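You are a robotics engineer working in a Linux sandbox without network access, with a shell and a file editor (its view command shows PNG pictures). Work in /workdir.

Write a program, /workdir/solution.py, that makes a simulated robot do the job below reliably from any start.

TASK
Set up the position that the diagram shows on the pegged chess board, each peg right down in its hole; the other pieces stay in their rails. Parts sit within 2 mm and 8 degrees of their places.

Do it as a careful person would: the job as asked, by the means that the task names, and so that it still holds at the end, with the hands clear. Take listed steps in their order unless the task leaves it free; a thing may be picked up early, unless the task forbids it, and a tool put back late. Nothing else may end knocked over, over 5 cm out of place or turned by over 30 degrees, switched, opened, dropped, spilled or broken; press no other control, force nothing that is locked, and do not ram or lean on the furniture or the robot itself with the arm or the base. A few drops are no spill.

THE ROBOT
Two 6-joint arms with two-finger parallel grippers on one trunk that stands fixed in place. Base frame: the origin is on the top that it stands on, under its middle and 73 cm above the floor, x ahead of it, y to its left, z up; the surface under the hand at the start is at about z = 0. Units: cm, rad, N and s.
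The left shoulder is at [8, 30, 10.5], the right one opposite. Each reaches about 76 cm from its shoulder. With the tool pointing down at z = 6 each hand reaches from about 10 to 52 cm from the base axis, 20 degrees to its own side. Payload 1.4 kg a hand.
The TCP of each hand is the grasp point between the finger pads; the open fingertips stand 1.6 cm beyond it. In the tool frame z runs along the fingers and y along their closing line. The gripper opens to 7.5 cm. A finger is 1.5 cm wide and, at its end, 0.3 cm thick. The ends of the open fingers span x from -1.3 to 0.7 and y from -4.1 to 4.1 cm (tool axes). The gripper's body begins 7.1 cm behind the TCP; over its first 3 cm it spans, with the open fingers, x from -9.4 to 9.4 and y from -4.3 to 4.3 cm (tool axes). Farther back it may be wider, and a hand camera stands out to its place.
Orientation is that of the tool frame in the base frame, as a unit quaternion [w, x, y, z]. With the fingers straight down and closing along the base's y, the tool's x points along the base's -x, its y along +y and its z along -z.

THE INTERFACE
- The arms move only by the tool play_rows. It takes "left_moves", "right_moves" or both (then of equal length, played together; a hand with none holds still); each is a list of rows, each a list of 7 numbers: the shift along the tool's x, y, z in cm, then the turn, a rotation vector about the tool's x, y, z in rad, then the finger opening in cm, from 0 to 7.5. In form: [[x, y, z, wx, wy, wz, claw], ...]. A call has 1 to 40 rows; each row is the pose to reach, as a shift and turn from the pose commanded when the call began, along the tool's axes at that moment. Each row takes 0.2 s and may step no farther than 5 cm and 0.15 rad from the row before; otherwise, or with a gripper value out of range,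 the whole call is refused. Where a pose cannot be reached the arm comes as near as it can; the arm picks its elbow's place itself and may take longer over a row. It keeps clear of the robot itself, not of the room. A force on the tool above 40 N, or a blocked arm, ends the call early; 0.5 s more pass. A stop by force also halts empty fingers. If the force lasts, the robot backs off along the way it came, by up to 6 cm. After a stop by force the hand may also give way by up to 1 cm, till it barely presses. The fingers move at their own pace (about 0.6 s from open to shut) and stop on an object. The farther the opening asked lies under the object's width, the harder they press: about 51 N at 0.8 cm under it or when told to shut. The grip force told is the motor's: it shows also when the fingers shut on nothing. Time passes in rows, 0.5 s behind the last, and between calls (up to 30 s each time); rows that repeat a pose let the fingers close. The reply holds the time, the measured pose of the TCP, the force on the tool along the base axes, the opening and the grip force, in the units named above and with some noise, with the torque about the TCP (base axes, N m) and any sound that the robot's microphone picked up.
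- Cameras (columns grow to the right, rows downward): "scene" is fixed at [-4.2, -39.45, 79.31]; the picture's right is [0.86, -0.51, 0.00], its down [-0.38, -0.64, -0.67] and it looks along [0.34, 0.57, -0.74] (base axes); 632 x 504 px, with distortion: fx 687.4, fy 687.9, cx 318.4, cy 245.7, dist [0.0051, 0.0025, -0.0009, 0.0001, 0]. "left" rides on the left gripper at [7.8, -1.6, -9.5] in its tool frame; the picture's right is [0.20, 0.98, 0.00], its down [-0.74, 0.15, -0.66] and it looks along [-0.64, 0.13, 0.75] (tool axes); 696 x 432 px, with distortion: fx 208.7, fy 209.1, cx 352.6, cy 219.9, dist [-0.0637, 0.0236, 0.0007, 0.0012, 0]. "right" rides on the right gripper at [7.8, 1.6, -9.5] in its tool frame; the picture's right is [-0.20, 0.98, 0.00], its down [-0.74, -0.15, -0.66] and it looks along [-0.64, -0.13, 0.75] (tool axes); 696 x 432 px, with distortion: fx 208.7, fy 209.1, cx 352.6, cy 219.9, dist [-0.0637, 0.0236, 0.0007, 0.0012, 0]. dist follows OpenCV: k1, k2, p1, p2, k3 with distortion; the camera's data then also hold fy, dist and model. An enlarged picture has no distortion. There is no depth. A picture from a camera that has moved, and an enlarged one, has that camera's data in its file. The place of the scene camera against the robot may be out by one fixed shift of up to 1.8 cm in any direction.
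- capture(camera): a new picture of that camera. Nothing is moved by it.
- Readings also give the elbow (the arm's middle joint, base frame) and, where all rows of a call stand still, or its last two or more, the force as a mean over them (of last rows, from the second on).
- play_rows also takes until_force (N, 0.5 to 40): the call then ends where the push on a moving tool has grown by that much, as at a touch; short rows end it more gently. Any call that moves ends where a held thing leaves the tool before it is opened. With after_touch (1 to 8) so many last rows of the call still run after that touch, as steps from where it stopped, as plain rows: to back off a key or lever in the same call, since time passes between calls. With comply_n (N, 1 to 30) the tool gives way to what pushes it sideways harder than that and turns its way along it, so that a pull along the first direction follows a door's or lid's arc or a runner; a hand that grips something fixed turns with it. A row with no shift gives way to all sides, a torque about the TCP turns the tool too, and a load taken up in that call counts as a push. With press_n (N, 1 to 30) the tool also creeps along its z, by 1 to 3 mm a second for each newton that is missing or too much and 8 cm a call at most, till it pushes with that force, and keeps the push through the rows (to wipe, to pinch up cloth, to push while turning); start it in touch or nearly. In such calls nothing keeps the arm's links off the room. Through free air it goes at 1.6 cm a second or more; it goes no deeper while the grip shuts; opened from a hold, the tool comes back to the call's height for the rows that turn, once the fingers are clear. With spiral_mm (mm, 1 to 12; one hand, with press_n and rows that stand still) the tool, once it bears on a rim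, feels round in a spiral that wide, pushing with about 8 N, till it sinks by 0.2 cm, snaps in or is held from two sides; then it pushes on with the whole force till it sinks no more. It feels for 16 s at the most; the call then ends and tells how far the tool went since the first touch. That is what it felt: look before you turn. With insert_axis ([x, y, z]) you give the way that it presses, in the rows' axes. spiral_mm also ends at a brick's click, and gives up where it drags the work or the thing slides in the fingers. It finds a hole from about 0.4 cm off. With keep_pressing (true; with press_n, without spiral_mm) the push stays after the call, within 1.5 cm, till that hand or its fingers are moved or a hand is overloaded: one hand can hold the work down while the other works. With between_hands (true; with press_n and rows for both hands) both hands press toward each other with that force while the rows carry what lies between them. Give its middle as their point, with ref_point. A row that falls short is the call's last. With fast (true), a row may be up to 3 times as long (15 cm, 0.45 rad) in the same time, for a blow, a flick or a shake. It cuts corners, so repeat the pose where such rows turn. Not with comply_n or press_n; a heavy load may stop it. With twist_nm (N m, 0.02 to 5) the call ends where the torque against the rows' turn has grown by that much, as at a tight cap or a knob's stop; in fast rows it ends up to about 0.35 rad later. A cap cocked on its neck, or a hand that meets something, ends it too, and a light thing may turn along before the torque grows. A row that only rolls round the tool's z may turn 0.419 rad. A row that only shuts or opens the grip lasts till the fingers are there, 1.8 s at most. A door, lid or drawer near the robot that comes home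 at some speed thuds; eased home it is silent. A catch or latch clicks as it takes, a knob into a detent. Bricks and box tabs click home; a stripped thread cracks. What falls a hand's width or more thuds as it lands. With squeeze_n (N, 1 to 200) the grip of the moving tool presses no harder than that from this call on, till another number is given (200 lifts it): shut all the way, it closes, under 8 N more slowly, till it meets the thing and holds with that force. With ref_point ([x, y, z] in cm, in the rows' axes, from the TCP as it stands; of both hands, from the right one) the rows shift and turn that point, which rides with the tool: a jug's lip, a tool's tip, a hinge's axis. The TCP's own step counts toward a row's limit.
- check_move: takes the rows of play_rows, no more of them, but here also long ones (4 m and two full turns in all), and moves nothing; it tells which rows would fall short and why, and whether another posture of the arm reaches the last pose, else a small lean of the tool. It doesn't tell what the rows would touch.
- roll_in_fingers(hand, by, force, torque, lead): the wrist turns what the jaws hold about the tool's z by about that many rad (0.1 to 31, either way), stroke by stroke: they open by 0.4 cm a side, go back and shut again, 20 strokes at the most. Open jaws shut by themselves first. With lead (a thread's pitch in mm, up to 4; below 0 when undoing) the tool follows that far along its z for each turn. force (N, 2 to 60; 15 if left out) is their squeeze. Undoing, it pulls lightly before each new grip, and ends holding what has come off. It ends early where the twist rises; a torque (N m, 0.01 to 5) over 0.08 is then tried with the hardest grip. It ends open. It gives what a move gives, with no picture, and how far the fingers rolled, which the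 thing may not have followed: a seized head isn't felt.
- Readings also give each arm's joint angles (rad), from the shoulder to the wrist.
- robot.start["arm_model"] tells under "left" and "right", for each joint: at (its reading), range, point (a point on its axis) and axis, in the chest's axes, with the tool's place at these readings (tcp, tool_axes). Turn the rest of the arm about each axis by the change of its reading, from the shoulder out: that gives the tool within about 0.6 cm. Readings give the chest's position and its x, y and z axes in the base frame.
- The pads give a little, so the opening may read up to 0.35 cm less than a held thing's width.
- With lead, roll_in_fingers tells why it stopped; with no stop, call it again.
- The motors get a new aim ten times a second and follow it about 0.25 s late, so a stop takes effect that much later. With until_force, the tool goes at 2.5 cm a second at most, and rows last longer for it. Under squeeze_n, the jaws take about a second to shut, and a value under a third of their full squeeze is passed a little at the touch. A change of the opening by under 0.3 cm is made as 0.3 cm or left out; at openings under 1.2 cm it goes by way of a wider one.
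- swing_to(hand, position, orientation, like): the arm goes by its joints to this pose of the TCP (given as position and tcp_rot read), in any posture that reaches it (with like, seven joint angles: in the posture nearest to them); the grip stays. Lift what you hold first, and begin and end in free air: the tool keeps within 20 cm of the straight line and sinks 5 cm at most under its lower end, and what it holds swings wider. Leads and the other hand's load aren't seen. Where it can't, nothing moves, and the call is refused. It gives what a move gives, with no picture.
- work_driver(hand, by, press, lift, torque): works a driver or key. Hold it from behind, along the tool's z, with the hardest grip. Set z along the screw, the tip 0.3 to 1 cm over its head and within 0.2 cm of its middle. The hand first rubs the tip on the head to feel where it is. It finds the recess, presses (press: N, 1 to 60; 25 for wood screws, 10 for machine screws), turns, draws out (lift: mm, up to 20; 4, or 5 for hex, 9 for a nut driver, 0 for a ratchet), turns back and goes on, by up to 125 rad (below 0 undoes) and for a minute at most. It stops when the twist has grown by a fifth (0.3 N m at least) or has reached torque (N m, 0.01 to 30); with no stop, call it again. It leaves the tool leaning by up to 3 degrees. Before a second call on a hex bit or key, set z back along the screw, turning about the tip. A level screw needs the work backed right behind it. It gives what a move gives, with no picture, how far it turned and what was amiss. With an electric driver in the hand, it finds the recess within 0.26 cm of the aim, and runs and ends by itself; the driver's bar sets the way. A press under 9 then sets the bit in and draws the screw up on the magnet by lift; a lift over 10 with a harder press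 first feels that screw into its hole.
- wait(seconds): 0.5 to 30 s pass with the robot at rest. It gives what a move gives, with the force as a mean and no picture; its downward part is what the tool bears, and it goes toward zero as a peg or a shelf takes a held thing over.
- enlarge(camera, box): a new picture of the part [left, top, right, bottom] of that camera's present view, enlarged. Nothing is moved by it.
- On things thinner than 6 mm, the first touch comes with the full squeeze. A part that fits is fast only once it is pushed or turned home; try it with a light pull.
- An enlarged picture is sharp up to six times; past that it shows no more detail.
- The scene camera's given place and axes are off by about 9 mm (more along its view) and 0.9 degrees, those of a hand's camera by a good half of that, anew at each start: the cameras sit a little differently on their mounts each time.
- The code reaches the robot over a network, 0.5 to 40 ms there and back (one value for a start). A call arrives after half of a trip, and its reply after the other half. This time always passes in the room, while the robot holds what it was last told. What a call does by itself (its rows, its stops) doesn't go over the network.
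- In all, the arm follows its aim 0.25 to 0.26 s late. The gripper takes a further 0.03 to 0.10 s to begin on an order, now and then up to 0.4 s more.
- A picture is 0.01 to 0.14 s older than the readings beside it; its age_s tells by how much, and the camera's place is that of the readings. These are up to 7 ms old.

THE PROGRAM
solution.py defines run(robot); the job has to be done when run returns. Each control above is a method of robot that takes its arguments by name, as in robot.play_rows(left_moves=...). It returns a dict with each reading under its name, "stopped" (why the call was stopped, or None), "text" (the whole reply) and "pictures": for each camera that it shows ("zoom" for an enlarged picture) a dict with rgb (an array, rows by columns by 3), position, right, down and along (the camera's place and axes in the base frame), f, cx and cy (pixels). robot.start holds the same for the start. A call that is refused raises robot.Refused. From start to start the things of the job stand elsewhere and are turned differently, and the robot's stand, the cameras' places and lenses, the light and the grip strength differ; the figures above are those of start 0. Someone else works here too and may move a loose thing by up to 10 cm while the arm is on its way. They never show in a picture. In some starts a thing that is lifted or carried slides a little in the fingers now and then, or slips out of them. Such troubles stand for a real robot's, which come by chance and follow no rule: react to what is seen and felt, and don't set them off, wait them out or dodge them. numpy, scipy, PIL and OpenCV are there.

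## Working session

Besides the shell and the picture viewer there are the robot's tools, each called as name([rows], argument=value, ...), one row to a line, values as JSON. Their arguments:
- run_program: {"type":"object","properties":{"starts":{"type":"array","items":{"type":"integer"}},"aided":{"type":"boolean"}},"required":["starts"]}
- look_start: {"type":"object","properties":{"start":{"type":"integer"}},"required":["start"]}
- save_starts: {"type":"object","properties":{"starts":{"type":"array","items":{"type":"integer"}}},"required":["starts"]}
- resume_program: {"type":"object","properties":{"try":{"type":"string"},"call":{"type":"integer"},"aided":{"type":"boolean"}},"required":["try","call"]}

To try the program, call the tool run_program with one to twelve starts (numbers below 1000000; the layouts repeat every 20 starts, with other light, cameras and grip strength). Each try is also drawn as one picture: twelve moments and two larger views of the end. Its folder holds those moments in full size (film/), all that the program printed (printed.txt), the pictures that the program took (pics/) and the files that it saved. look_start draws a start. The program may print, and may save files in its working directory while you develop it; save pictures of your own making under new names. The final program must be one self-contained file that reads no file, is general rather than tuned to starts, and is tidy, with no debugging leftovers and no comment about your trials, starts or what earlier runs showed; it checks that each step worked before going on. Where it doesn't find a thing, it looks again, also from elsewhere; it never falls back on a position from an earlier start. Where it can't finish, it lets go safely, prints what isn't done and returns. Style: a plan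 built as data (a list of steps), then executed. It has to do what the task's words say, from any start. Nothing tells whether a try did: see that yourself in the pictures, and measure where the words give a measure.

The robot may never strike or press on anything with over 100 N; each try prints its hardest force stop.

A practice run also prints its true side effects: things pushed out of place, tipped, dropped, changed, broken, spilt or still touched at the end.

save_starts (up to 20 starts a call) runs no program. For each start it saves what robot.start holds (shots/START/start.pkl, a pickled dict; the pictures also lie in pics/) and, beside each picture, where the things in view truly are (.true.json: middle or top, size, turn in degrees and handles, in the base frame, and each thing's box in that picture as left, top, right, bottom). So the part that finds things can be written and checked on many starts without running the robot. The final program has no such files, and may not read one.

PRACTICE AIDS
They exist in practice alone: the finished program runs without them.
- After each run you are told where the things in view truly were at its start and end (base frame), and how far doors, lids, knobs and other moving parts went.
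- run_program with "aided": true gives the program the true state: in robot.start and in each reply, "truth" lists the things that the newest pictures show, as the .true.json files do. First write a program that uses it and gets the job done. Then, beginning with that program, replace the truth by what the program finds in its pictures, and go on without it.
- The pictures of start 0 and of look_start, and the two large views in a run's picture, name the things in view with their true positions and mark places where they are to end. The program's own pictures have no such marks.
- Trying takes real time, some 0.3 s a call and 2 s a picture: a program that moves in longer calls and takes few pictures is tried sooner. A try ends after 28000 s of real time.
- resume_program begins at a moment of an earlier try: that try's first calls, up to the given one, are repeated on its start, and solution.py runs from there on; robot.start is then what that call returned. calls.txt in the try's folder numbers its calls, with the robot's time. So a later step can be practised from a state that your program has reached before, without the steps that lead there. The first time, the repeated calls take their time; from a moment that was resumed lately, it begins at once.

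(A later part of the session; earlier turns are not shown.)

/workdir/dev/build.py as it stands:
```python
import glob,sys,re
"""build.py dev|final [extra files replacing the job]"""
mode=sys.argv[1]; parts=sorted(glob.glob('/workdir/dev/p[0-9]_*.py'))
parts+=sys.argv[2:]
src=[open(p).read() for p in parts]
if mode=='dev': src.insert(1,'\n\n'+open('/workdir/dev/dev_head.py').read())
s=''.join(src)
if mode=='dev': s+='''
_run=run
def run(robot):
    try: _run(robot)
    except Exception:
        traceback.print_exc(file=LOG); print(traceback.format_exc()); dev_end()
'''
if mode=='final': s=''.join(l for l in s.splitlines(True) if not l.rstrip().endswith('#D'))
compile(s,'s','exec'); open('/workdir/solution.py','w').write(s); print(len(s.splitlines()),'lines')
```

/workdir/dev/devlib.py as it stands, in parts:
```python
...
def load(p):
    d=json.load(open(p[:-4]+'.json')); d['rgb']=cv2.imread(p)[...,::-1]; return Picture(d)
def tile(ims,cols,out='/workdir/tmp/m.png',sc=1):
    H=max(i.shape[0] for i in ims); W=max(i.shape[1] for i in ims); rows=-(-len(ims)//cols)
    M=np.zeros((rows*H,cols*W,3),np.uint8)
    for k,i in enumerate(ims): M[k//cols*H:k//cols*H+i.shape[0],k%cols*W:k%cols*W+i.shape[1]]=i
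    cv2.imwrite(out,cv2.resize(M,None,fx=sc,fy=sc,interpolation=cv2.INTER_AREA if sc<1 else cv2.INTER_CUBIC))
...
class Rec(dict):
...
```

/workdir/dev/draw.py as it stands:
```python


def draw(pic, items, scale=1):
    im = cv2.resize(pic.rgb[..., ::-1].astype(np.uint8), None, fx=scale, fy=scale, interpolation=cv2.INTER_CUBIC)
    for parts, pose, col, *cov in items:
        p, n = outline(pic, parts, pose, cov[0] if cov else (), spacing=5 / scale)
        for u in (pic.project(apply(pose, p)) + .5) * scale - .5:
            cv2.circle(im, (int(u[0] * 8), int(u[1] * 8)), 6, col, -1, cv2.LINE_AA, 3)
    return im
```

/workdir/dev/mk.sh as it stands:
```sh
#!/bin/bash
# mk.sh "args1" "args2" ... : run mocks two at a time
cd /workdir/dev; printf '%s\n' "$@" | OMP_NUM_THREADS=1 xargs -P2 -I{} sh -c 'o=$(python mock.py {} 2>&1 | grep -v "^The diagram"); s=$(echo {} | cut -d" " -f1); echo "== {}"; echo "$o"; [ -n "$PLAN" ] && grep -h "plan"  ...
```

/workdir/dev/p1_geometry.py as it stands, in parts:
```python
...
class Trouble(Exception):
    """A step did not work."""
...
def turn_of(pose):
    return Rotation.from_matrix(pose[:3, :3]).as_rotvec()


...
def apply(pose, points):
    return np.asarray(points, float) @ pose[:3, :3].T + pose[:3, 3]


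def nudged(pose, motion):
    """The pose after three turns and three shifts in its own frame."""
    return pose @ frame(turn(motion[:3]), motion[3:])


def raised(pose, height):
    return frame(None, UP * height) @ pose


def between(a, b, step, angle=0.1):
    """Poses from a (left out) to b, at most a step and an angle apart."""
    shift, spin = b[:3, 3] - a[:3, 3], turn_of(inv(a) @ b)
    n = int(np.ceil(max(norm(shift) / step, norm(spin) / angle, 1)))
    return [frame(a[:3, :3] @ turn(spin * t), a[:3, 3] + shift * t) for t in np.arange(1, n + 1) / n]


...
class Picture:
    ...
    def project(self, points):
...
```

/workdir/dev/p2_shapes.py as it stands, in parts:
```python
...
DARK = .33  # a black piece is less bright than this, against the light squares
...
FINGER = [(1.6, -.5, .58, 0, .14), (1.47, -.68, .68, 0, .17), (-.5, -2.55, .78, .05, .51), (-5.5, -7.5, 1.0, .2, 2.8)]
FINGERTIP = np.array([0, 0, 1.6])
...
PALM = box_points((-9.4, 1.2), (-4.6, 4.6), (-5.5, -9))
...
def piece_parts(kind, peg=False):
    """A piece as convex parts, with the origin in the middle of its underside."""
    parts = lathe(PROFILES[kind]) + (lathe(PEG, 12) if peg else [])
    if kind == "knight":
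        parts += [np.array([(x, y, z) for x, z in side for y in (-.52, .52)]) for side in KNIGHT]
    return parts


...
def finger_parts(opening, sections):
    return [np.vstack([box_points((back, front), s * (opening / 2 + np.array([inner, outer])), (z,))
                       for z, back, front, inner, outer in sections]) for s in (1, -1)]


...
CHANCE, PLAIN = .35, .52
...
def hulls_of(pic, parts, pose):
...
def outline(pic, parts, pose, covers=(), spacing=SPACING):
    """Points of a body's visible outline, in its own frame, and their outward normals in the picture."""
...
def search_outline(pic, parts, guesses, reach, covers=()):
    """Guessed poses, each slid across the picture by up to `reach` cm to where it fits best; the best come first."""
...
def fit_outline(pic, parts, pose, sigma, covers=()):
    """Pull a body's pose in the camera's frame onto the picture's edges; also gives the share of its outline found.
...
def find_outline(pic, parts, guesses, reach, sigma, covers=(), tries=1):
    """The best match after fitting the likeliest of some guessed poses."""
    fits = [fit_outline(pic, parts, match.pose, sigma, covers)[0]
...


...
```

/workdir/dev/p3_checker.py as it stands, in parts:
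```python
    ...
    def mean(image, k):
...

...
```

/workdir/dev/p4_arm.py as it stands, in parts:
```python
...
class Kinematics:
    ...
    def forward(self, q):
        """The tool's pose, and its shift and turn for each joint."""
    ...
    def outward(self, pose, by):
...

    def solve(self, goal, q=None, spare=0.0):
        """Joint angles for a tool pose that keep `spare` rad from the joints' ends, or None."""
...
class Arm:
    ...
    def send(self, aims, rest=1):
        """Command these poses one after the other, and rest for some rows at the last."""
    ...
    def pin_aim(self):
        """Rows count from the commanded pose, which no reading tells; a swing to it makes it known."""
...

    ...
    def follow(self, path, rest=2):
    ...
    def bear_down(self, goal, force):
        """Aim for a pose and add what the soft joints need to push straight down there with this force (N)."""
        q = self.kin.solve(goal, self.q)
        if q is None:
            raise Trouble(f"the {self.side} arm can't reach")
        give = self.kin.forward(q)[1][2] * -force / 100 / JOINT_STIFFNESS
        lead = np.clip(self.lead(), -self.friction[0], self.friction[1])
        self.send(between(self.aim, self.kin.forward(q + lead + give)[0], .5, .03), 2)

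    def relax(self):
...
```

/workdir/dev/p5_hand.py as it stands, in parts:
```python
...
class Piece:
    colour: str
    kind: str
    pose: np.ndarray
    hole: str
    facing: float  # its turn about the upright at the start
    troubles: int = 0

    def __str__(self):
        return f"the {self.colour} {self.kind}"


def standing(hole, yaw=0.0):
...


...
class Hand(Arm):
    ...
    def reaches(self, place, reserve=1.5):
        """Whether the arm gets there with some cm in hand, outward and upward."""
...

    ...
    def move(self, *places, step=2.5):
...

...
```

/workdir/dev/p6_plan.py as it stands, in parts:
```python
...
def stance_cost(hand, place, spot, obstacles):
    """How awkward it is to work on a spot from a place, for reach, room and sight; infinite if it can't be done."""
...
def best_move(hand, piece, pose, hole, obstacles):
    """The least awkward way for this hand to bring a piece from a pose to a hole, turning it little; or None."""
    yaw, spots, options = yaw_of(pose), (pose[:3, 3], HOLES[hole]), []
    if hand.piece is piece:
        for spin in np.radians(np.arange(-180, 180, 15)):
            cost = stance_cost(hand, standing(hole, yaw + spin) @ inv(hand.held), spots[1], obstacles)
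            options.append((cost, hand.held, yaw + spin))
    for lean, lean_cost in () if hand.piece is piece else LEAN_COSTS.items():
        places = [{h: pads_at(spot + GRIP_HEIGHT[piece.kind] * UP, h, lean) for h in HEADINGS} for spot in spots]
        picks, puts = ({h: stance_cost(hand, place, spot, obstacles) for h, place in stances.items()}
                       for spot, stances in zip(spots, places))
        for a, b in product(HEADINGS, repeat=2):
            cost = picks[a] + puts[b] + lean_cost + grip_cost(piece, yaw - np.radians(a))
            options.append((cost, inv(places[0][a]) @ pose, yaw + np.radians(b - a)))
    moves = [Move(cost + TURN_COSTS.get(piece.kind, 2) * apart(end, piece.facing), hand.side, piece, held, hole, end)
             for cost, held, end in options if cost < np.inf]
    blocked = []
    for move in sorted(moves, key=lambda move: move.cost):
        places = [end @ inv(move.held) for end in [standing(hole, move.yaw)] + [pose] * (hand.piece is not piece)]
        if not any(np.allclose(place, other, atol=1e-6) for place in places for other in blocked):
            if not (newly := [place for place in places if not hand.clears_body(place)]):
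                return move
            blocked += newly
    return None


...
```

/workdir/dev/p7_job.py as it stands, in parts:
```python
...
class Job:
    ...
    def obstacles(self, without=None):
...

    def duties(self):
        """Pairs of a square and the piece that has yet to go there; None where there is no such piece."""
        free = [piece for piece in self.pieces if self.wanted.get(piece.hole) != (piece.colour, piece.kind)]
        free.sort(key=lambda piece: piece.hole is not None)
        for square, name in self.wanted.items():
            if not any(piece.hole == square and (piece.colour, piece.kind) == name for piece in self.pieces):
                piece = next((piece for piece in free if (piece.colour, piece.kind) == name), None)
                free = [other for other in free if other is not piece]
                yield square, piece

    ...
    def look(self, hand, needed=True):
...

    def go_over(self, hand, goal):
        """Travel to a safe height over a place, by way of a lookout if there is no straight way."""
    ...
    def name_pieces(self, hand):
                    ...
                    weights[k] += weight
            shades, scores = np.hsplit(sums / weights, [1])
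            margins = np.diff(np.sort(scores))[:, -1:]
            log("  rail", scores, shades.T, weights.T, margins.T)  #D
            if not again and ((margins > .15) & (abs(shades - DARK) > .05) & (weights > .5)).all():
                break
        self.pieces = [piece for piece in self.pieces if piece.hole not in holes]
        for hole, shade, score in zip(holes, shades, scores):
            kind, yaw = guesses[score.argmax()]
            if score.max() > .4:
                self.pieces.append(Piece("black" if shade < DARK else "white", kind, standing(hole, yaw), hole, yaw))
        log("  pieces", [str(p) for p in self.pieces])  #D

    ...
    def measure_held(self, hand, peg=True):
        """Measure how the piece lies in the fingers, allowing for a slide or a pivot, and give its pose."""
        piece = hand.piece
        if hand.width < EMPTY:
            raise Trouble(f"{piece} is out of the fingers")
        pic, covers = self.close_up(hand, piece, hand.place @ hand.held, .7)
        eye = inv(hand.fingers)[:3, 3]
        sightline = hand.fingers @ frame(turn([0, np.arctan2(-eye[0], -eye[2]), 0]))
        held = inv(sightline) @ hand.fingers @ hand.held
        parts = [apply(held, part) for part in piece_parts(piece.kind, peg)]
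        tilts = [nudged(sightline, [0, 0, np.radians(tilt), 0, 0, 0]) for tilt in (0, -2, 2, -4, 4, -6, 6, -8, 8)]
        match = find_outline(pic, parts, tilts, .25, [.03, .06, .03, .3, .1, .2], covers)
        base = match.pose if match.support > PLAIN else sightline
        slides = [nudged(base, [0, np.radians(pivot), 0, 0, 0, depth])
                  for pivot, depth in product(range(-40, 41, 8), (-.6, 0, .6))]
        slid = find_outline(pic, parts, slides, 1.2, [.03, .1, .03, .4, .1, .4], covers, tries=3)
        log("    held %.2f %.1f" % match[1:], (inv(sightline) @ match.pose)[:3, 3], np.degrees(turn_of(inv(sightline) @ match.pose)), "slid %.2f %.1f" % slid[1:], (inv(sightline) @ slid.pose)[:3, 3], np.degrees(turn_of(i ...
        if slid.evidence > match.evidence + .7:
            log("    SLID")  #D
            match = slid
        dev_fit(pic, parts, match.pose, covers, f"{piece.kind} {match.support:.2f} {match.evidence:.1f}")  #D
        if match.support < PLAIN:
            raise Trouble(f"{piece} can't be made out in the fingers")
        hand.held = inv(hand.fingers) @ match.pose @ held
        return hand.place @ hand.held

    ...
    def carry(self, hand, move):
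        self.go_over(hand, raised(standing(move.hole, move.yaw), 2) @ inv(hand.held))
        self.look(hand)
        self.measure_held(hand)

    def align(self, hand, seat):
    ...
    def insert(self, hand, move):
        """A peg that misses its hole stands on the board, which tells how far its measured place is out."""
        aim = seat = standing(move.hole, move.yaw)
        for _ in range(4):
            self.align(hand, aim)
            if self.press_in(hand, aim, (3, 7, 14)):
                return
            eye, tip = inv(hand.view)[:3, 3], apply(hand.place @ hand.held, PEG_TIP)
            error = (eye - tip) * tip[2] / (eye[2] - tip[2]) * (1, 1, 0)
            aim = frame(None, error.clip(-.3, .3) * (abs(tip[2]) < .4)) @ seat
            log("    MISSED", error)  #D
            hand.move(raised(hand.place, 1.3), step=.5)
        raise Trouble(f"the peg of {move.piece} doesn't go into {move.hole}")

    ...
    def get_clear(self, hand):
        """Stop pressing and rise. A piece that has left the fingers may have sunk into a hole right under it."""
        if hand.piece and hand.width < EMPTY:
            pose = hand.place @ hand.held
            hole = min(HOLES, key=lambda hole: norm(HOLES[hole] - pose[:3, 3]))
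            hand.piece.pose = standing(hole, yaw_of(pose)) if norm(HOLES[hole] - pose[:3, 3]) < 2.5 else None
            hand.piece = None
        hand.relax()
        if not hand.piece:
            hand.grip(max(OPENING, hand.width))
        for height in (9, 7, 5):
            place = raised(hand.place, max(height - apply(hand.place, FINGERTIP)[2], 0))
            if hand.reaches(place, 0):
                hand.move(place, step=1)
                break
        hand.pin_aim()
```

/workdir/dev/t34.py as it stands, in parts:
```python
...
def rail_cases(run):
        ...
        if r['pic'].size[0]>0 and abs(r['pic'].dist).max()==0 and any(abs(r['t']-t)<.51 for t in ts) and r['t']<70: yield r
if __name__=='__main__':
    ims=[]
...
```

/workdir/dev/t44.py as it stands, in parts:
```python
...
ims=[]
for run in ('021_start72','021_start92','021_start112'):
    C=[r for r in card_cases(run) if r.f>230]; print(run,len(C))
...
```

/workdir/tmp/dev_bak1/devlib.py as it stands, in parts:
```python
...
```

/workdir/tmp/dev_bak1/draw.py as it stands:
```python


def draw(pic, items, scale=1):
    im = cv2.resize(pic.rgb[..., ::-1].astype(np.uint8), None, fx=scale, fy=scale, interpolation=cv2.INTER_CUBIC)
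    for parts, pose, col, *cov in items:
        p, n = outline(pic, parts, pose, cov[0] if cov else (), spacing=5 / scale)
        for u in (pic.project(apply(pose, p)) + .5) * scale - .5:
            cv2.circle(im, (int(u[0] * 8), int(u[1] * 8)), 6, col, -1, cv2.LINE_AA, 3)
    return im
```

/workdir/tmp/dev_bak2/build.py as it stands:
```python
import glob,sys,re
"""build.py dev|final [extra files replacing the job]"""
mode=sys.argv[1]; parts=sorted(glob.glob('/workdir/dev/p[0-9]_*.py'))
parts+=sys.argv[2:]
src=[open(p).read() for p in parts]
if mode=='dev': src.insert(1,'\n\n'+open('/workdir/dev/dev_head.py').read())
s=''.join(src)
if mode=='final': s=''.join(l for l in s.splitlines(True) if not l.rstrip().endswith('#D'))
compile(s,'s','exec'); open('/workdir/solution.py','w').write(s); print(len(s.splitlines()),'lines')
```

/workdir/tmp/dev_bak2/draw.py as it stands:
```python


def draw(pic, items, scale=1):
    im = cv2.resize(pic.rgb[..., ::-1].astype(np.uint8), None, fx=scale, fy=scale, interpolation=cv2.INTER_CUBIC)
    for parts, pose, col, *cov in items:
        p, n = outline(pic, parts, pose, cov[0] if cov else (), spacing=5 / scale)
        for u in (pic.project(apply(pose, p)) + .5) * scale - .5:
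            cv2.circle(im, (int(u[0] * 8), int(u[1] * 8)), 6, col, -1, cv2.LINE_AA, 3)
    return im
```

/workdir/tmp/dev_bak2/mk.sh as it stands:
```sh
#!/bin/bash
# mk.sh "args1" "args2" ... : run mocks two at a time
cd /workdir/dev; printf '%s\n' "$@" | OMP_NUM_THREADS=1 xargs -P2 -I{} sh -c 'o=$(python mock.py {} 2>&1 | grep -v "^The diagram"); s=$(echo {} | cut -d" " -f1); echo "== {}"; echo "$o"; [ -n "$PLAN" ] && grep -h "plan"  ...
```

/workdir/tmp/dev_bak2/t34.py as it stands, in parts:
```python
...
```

View /tmp/m.png

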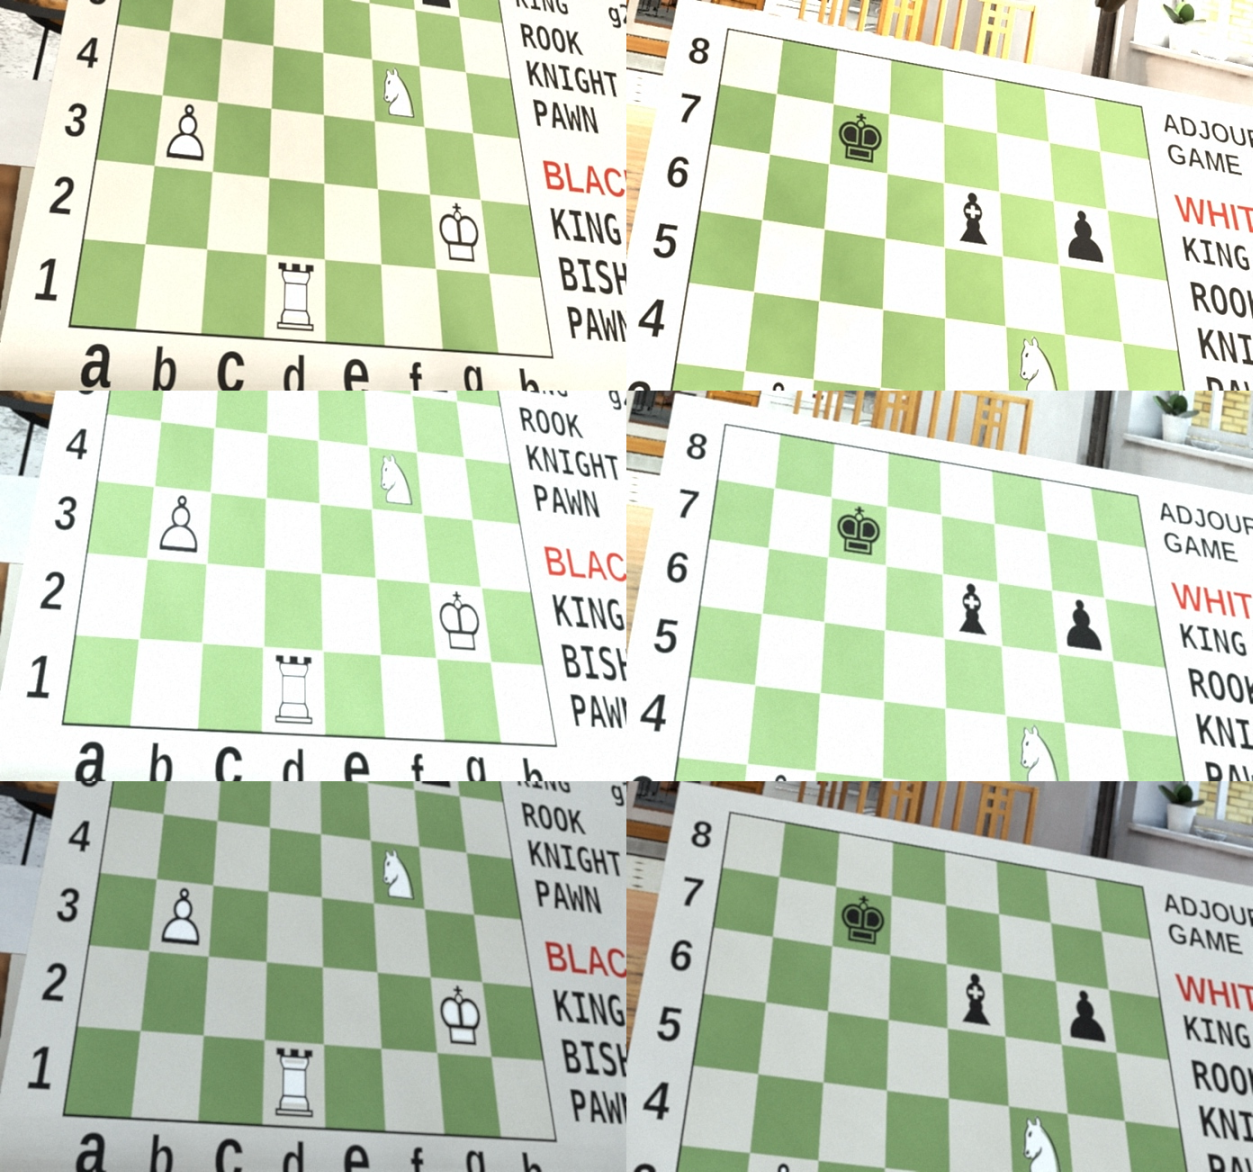

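```bash
cd /workdir/runs && for s in 72 92 113; do grep -h -A5 "  rail" 021_start$s/log.txt | tail -6 | cut -c1-70; done; cd ../dev; cat > t45.py <<'EOF'
exec(open('t34.py').read().split("if __name__")[0])
ims=[]
for run in ('021_start72','021_start113'):
    C=[r for r in rail_cases(run) if r['side']=='right']
    for r in C[::2]:
        pic=r['pic']; im=(255*(pic.rgb[...,::-1]/255)**.7).astype(np.uint8).copy(); pose=r['view']@standing('right rail 2')
        pose=search_outline(pic,piece_parts('rook'),[pose],.35)[0].pose; pose,sh=fit_outline(pic,piece_parts('rook'),pose,[.01]*3+[.25]*3)
        p,n=outline(pic,piece_parts('rook'),pose,spacing=6); uv=pic.project(apply(pose,p)); c=uv.mean(0).astype(int)
        a=cv2.getRectSubPix(im,(170,200),tuple(map(float,c))); b=cv2.resize(a,None,fx=2,fy=2,interpolation=cv2.INTER_CUBIC)
        for u in (uv-c+(84.5,99.5))*2+.5: cv2.circle(b,(int(u[0]),int(u[1])),1,(255,0,255),-1)
        b=b[::-1,::-1].copy(); cv2.putText(b,'%.2f'%sh,(4,24),0,.8,(0,255,0),2); ims.append(b)
tile(ims,3,'/tmp/m.png',1)
EOF
python t45.py
```

```text
   49   rail [[0.47 0.54 0.49 0.94 0.3  0.4  0.58 0.48 0.53]
 [0.58 0.79 0.53 0.55 0.48 0.47 0.7  0.54 0.63]
 [0.4  0.59 0.58 0.49 0.62 0.9  0.63 0.56 0.59]
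 [0.41 0.49 0.48 0.4  0.41 0.39 0.85 0.63 0.51]
 [0.86 0.47 0.43 0.47 0.39 0.39 0.37 0.44 0.45]
 [0.41 0.4  0.43 0.45 0.71 0.54 0.37 0.37 0.36]] [[0.14 0.16 0.2  0.17
   50   rail [[0.42 0.58 0.51 0.94 0.37 0.43 0.61 0.51 0.61]
 [0.64 0.76 0.56 0.56 0.53 0.51 0.67 0.58 0.65]
 [0.54 0.59 0.55 0.49 0.66 0.92 0.65 0.55 0.6 ]
 [0.49 0.53 0.51 0.47 0.45 0.44 0.84 0.65 0.54]
 [0.89 0.48 0.47 0.42 0.42 0.42 0.43 0.45 0.45]
 [0.46 0.4  0.48 0.48 0.76 0.56 0.45 0.41 0.44]] [[0.13 0.13 0.15 0.14
   50   rail [[0.49 0.48 0.38 0.91 0.41 0.37 0.53 0.45 0.46]
 [0.64 0.72 0.57 0.55 0.52 0.45 0.65 0.58 0.49]
 [0.57 0.55 0.5  0.44 0.61 0.9  0.59 0.47 0.54]
 [0.51 0.57 0.49 0.48 0.44 0.42 0.81 0.55 0.46]
 [0.93 0.5  0.46 0.45 0.48 0.44 0.43 0.46 0.44]
 [0.5  0.39 0.39 0.47 0.81 0.55 0.41 0.37 0.38]] [[0.12 0.12 0.14 0.15
```

View /tmp/m.png

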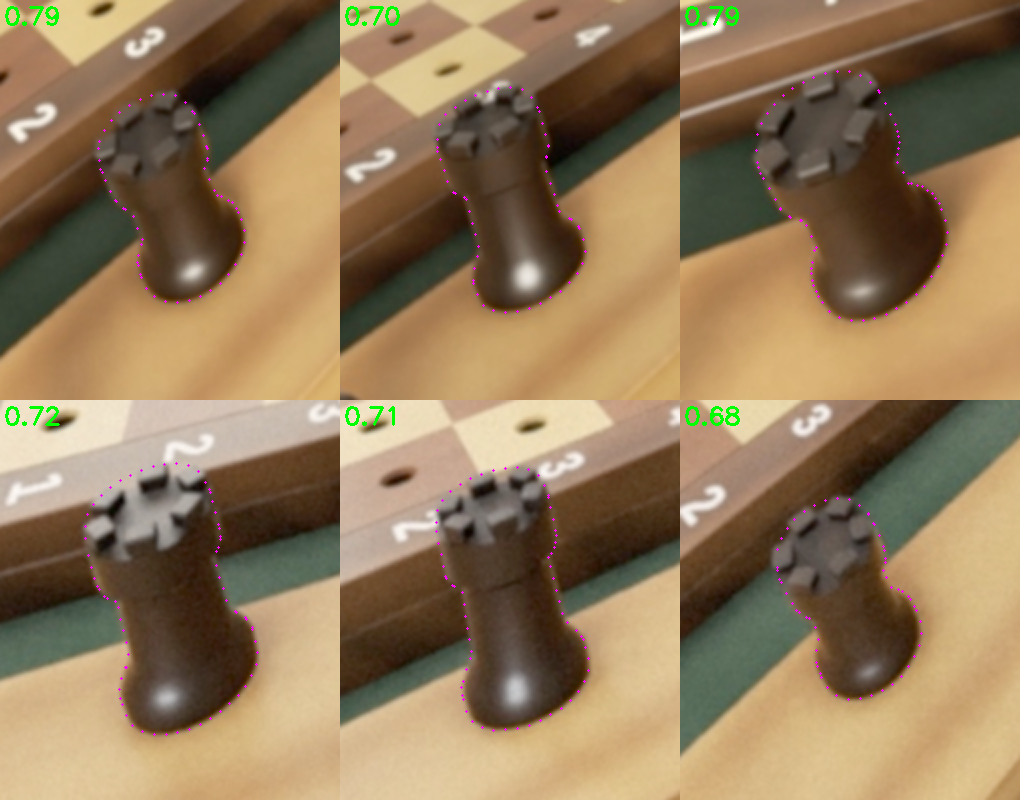

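```bash
cd /workdir/dev && python - <<'EOF'
def sub(f,a,b,n=1):
    s=open(f).read(); assert s.count(a)==n,(f,a,s.count(a))
    open(f,'w').write(s.replace(a,b))
sub('p5_hand.py','''    facing: float  # its turn about the upright at the start
''','''    facing: float  # its turn about the upright at the start
    likeness: float  # how well it matched its kind
''')
sub('p7_job.py','free.sort(key=lambda piece: piece.hole is not None)','free.sort(key=lambda piece: (piece.hole is not None, -piece.likeness))')
sub('p7_job.py','''            kind, yaw = guesses[score.argmax()]
            if score.max() > .4:
                self.pieces.append(Piece("black" if shade < DARK else "white", kind, standing(hole, yaw), hole, yaw))
''','''            colour, (kind, yaw) = "black" if shade < DARK else "white", guesses[score.argmax()]
            if score.max() > .4:
                self.pieces.append(Piece(colour, kind, standing(hole, yaw), hole, yaw, score.max()))
''')
sub('p6_plan.py','TURN_COSTS.get(piece.kind, 2)','TURN_COSTS.get(piece.kind, 3)')
EOF
python build.py dev && ./mk.sh "3 slide=2,5" "9 drop=3"
```

```text
1454 lines
== 9 drop=3
MOCK: fell black pawn [  3.5 -12.5   0. ] [-0.92  0.4  -0.05]
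Trouble in step 'carry': the right arm stopped short (the held thing left)
Not done: black pawn on g6
END 9 t 209 calls 259 pics 121 real 64 wrook:d1 wpawn:b3 wking:g2 wknight:f4 bbishop:e6 bking:c7 bpawn:[  3.5 -12.5   1. ]
== 3 slide=2,5
MOCK: slid
MOCK: slid
Trouble in step 'carry': the white knight can't be made out in the fingers
Trouble in step 'carry': the white knight can't be made out in the fingers
Trouble in step 'carry': the white knight can't be made out in the fingers
Trouble in step 'carry': the white knight can't be made out in the fingers
Trouble in step 'carry': the white knight can't be made out in the fingers
Trouble in step 'carry': the white knight can't be made out in the fingers
Trouble in step 'carry': the white knight can't be made out in the fingers
MOCK: fell white knight [-7.   3.7  0. ] [-0.51  0.86 -0.05]
Not done: white knight on f4
END 3 t 272 calls 508 pics 143 real 88 wrook:d1 wpawn:b3 wking:g2 wknight:[-7.   3.7  1. ] bbishop:e6 bking:c7 bpawn:g6
```

```bash
cd /workdir/tmp/mock3 && sed -n '/STEP pick left the white knight/,$p' log.txt | grep "held\|plan the white kn" | head -8 | cut -c1-170; cd /workdir/dev; cat > t46.py <<'EOF'
exec(open('devlib.py').read())
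R=[Rec(r) for r in pickle.load(open('/workdir/tmp/mock3/rec.pkl','rb'))['rec']]
K=[r for r in R if r['piece']==('white','knight') and r.f>230][:2]; ims=[]
for r in K:
    pic,F=r['pic'],r['fingers']; cov=hulls_of(pic,finger_parts(r['width'],FINGER[:3])+finger_parts(r['width'],FINGER[2:])+[PALM],F)
    im=pic.rgb[...,::-1].astype(np.uint8).copy(); p,n=outline(pic,piece_parts('knight',True),F@r['held'],cov,6)
    for u in pic.project(apply(F@r['held'],p)): cv2.circle(im,(int(u[0]),int(u[1])),2,(255,0,255),-1)
    ims.append(im[::-1,::-1])
tile(ims,2,'/tmp/m.png',.8)
EOF
python t46.py
```

```text
  152     held 0.90 4.2 [ 0.    0.   -0.01] [-0.08 -0.21  0.01] slid 0.90 4.3 [ 0.01 -0.01 -0.1 ] [-0.16 -1.03  0.  ] w 0.95
  157     held 0.27 -0.6 [ 0.04 -0.11  0.01] [-0.29  0.91  8.72] slid 0.35 -0.0 [-0.88 -0.38  0.07] [  0.05 -16.54  -0.1 ] w 0.95
  163 plan the white knight left f4 cost 0.2 lean 22 [-30.08 -30.08]
  165     held 0.16 -1.7 [-0.02  0.26 -0.03] [-0.1   0.08  4.21] slid 0.29 -0.6 [ 0.54  0.67 -0.59] [-0.11 -8.11  0.22] w 0.95
  171 plan the white knight left f4 cost 0.2 lean 22 [-30.08 -30.08]
  174     held 0.25 -0.7 [-0.32  0.02  0.02] [-0.04 -1.02  1.95] slid 0.30 -0.5 [ 0.63  0.67 -0.54] [-0.25 -8.95  0.58] w 0.95
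  180 plan the white knight left f4 cost 0.2 lean 22 [-30.08 -30.08]
  182     held 0.26 -0.6 [-0.31 -0.01  0.02] [-0.2  -0.09  2.42] slid 0.27 -0.8 [ 0.89  0.7  -0.73] [ -0.27 -15.22   0.33] w 0.95
```

View /tmp/m.png

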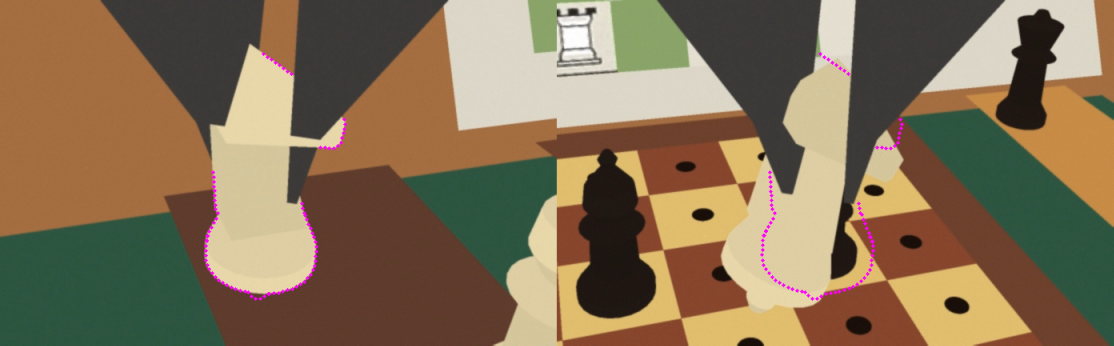

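```bash
cd /workdir/dev && python - <<'EOF'
def sub(f,a,b,n=1):
    s=open(f).read(); assert s.count(a)==n,(f,a,s.count(a))
    open(f,'w').write(s.replace(a,b))
sub('p7_job.py','''        tilts = [nudged(sightline, [0, 0, np.radians(tilt), 0, 0, 0]) for tilt in (0, -2, 2, -4, 4, -6, 6, -8, 8)]
        match = find_outline(pic, parts, tilts, .25, [.03, .06, .03, .3, .1, .2], covers)
        base = match.pose if match.support > PLAIN else sightline
        slides = [nudged(base, [0, np.radians(pivot), 0, 0, 0, depth])
                  for pivot, depth in product(range(-40, 41, 8), (-.6, 0, .6))]
''','''        guesses = [nudged(sightline, [0, 0, np.radians(tilt), 0, 0, 0]) for tilt in (0, -2, 2, -4, 4, -6, 6, -8, 8)]
        match = find_outline(pic, parts, guesses, .25, [.03, .06, .03, .3, .1, .2], covers)
        base, tilts = (match.pose, [0]) if match.support > PLAIN else (sightline, range(-24, 25, 6))
        slides = [nudged(base, [0, *np.radians([pivot, tilt]), 0, 0, depth])
                  for pivot, tilt, depth in product(range(-40, 41, 8), tilts, (-.6, 0, .6))]
''')
EOF
python build.py dev && ./mk.sh "3 slide=2,5" "8 slide=1,3,4,6,7"
```

```text
1454 lines
== 3 slide=2,5
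MOCK: slid
MOCK: slid
The position is set up.
END 3 t 215 calls 266 pics 131 real 65 wrook:d1 wpawn:b3 wking:g2 wknight:f4 bbishop:e6 bking:c7 bpawn:g6
== 8 slide=1,3,4,6,7
MOCK: slid
MOCK: ground -0.14 t 65
MOCK: ground -1.0 t 66
Trouble in step 'insert': the right arm stopped short (out of reach)
Trouble in step 'survey': the right hand finds no free way
Trouble in step 'carry': the right hand finds no free way
Trouble in step 'survey': the right hand finds no free way
Trouble in step 'carry': the right hand finds no free way
Trouble in step 'survey': the right hand finds no free way
Trouble in step 'carry': the right hand finds no free way
Trouble in step 'survey': the right hand finds no free way
Trouble in step 'carry': the right hand finds no free way
Trouble in step 'survey': the right hand finds no free way
Trouble in step 'carry': the right hand finds no free way
Trouble in step 'survey': the right hand finds no free way
Trouble in step 'carry': the right hand finds no free way
Trouble in step 'survey': the right hand finds no free way
MOCK: slid
MOCK: slid
MOCK: slid
MOCK: slid
Not done: black king on c7
END 8 t 237 calls 384 pics 132 real 109 wrook:d1 wpawn:b3 wking:g2 wknight:f4 bbishop:e6 bking:d7 bpawn:g6
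```

```bash
cd /workdir/tmp/mock8 && sed -n '/STEP pick right the black king/,$p' log.txt | grep -v "crossings" | head -34 | cut -c1-170; grep "plan the black king" log.txt | head -3
```

```text
   38 STEP pick right the black king c7
   42     look right tip [ -1.92 -21.36   8.54] jump [-0.06  0.23  0.34] [-0.63 -0.1   0.14] F [0 0 0] w 3.4
   42     measure the black king support 0.76 E 8.8 at [ -2.3  -21.92  -0.2 ] off [-0.   -0.02  0.  ] [-0.03  0.06  0.02]
   43       settle [0.8]
   45       settle [1.7, 0.7]
   45     look right tip [ -1.86 -21.65   2.29] jump [-0.02 -0.01 -0.  ] [ 0.03 -0.01 -0.03] F [0 0 0] w 3.4
   45     measure the black king support 0.71 E 6.7 at [ -2.29 -21.91  -0.2 ] off [ 0.01 -0.01  0.  ] [-0.04  0.02  0.01]
   48     held 0.71 5.3 [-0.03 -0.02  0.  ] [0.01 0.16 0.09] slid 0.72 5.4 [-0.05 -0.03  0.1 ] [-0.02  1.43  0.18] w 1.68
   48 STEP carry right the black king c7
   53     look right tip [7.67 5.15 7.62] jump [-0.16  0.37 -0.07] [-0.85 -0.35  0.02] F [0 0 0] w 1.68
   53     held 0.49 2.2 [ 0.12 -0.    0.05] [ 0.34 -2.36  7.37] slid 0.91 8.4 [ 0.35 -0.21  0.2 ] [-0.2  -6.16 11.34] w 1.68
   53     SLID
   53 STEP insert right the black king c7
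   54     look right tip [7.6  4.79 4.54] jump [-0.01  0.05 -0.12] [-0.07 -0.04 -0.08] F [0 0 0] w 1.68
   54     held 0.88 7.9 [-0. -0.  0.] [-0.19  0.02 -0.09] slid 0.88 8.1 [ 0. -0. -0.] [-0.35 -0.03 -0.17] w 1.68
   54     peg miss [-0.12  0.06  0.56]
   58       settle [6.6, 1.5, 2.2, 1.8, 1.3]
   58     look right tip [7.74 4.74 4.06] jump [ 0. -0. -0.] [0.   0.02 0.01] F [0 0 0] w 1.68
   58     held 0.87 7.8 [ 0. -0.  0.] [-0.12 -0.   -0.05] slid 0.88 7.9 [ 0. -0.  0.] [-0.28 -0.01 -0.11] w 1.68
   58     peg miss [0.02 0.01 0.09]
   60     lowered [0.02 0.01 0.08] [0 0 0]
   61     pressed 3 [-0.6  -0.71 -1.58] [ 0.03  2.94 -0.91] [0 0 0]
   62     look right tip [7.23 4.13 3.65] jump [ 0.    0.02 -0.05] [ 0.03 -0.03 -0.05] F [0 0 0] w 1.68
   62     held 0.87 7.6 [ 0.    0.   -0.01] [-0.14 -0.04 -0.07] slid 0.86 7.6 [-0.   -0.   -0.01] [-0.26 -0.04 -0.12] w 1.68
   62     height 0.21 [-0.62 -0.71  0.9 ] tilt 3.6
   64     lowered [0.   0.03 0.04] [0 0 0]
   67     pressed 7 [-1.41 -1.64  0.93] [ 1.02  5.99 -1.73] [0 0 0]
   68    !! None ['out of reach']
   68 TROUBLE the right arm stopped short (out of reach)
   68 STEP get_clear right
   70 STEP survey right
   70 TROUBLE the right hand finds no free way
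   70 plan the black king right c7 cost 3.7 lean 31 [39.45 69.45]
   70 plan the black bishop right e6 cost 1.3 lean 28 [0. 0.]
   38 plan the black king right c7 cost 2.2 lean 35 [30. 30.]
   70 plan the black king right c7 cost 3.7 lean 31 [39.45 69.45]
   72 plan the black king right c7 cost 3.7 lean 31 [39.45 69.45]
```

```bash
cd /workdir/dev && python - <<'EOF'
def sub(f,a,b,n=1):
    s=open(f).read(); assert s.count(a)==n,(f,a,s.count(a))
    open(f,'w').write(s.replace(a,b))
sub('p7_job.py','''        for height in (9, 7, 5):
            place = raised(hand.place, max(height - apply(hand.place, FINGERTIP)[2], 0))
            if hand.reaches(place, 0):
                hand.move(place, step=1)
                break
        hand.pin_aim()
''','''        hand.climb(9.5 - apply(hand.place, FINGERTIP)[2])
        hand.pin_aim()
''')
sub('p4_arm.py','''        self.send(between(self.aim, self.kin.forward(q + lead + give)[0], .5, .03), 2)
''','''        aims = np.clip(q + lead + give, *self.kin.range.T)
        self.send(between(self.aim, self.kin.forward(aims)[0], .5, .03), 2)

    def climb(self, height):
        """Rise straight up, drawing inward where the arm doesn't reach that high."""
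        path = [self.pose]
        for _ in range(int(height)):
            ways = (raised(self.kin.outward(path[-1], -back), 1) for back in (0, .5, 1, 2, 3))
            path.append(next((pose for pose in ways if self.kin.solve(pose, self.q, .08) is not None), path[-1]))
        self.follow(path[1:])
''')
sub('p7_job.py','''        self.go_over(hand, raised(standing(move.hole, move.yaw), 2) @ inv(hand.held))
        self.look(hand)
        self.measure_held(hand)
''','''        seat = standing(move.hole, move.yaw)
        self.go_over(hand, raised(seat, 2) @ inv(hand.held))
        self.look(hand)
        self.measure_held(hand)
        slide = inv(move.held) @ hand.held
        if norm(slide[:3, 3]) > .7 or norm(turn_of(slide)) > .13:
            if stance_cost(hand, seat @ inv(hand.held), seat[:3, 3], self.obstacles(move.piece)) == np.inf:
                raise Trouble(f"{move.piece} has slid too far in the fingers")
''')
EOF
python build.py dev && ./mk.sh "8 slide=1,3,4,6,7" "12 slide=1,2,3,4,5,6,7" "1 slide=1,2,3,4,5,6,7" "4 move=100"
```

```text
1464 lines
== 12 slide=1,2,3,4,5,6,7
MOCK: slid
MOCK: slid
MOCK: slid
MOCK: slid
MOCK: slid
MOCK: slid
MOCK: slid
The position is set up.
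END 12 t 216 calls 275 pics 131 real 72 wrook:d1 wpawn:b3 wking:g2 wknight:f4 bbishop:e6 bking:c7 bpawn:g6
== 8 slide=1,3,4,6,7
MOCK: slid
Trouble in step 'carry': the black king has slid too far in the fingers
MOCK: slid
MOCK: slid
MOCK: slid
MOCK: slid
The position is set up.
END 8 t 229 calls 288 pics 136 real 82 wrook:d1 wpawn:b3 wking:g2 wknight:f4 bbishop:e6 bking:c7 bpawn:g6
== 1 slide=1,2,3,4,5,6,7
MOCK: slid
MOCK: slid
MOCK: slid
MOCK: slid
MOCK: slid
MOCK: slid
MOCK: slid
The position is set up.
END 1 t 211 calls 257 pics 131 real 74 wrook:d1 wpawn:b3 wking:g2 wknight:f4 bbishop:e6 bking:c7 bpawn:g6
== 4 move=100
MOCK: moved [30.7  1.   3.3]
The position is set up.
END 4 t 216 calls 280 pics 135 real 71 wrook:d1 wpawn:b3 wking:g2 wknight:f4 bbishop:e6 bking:c7 bpawn:g6
```

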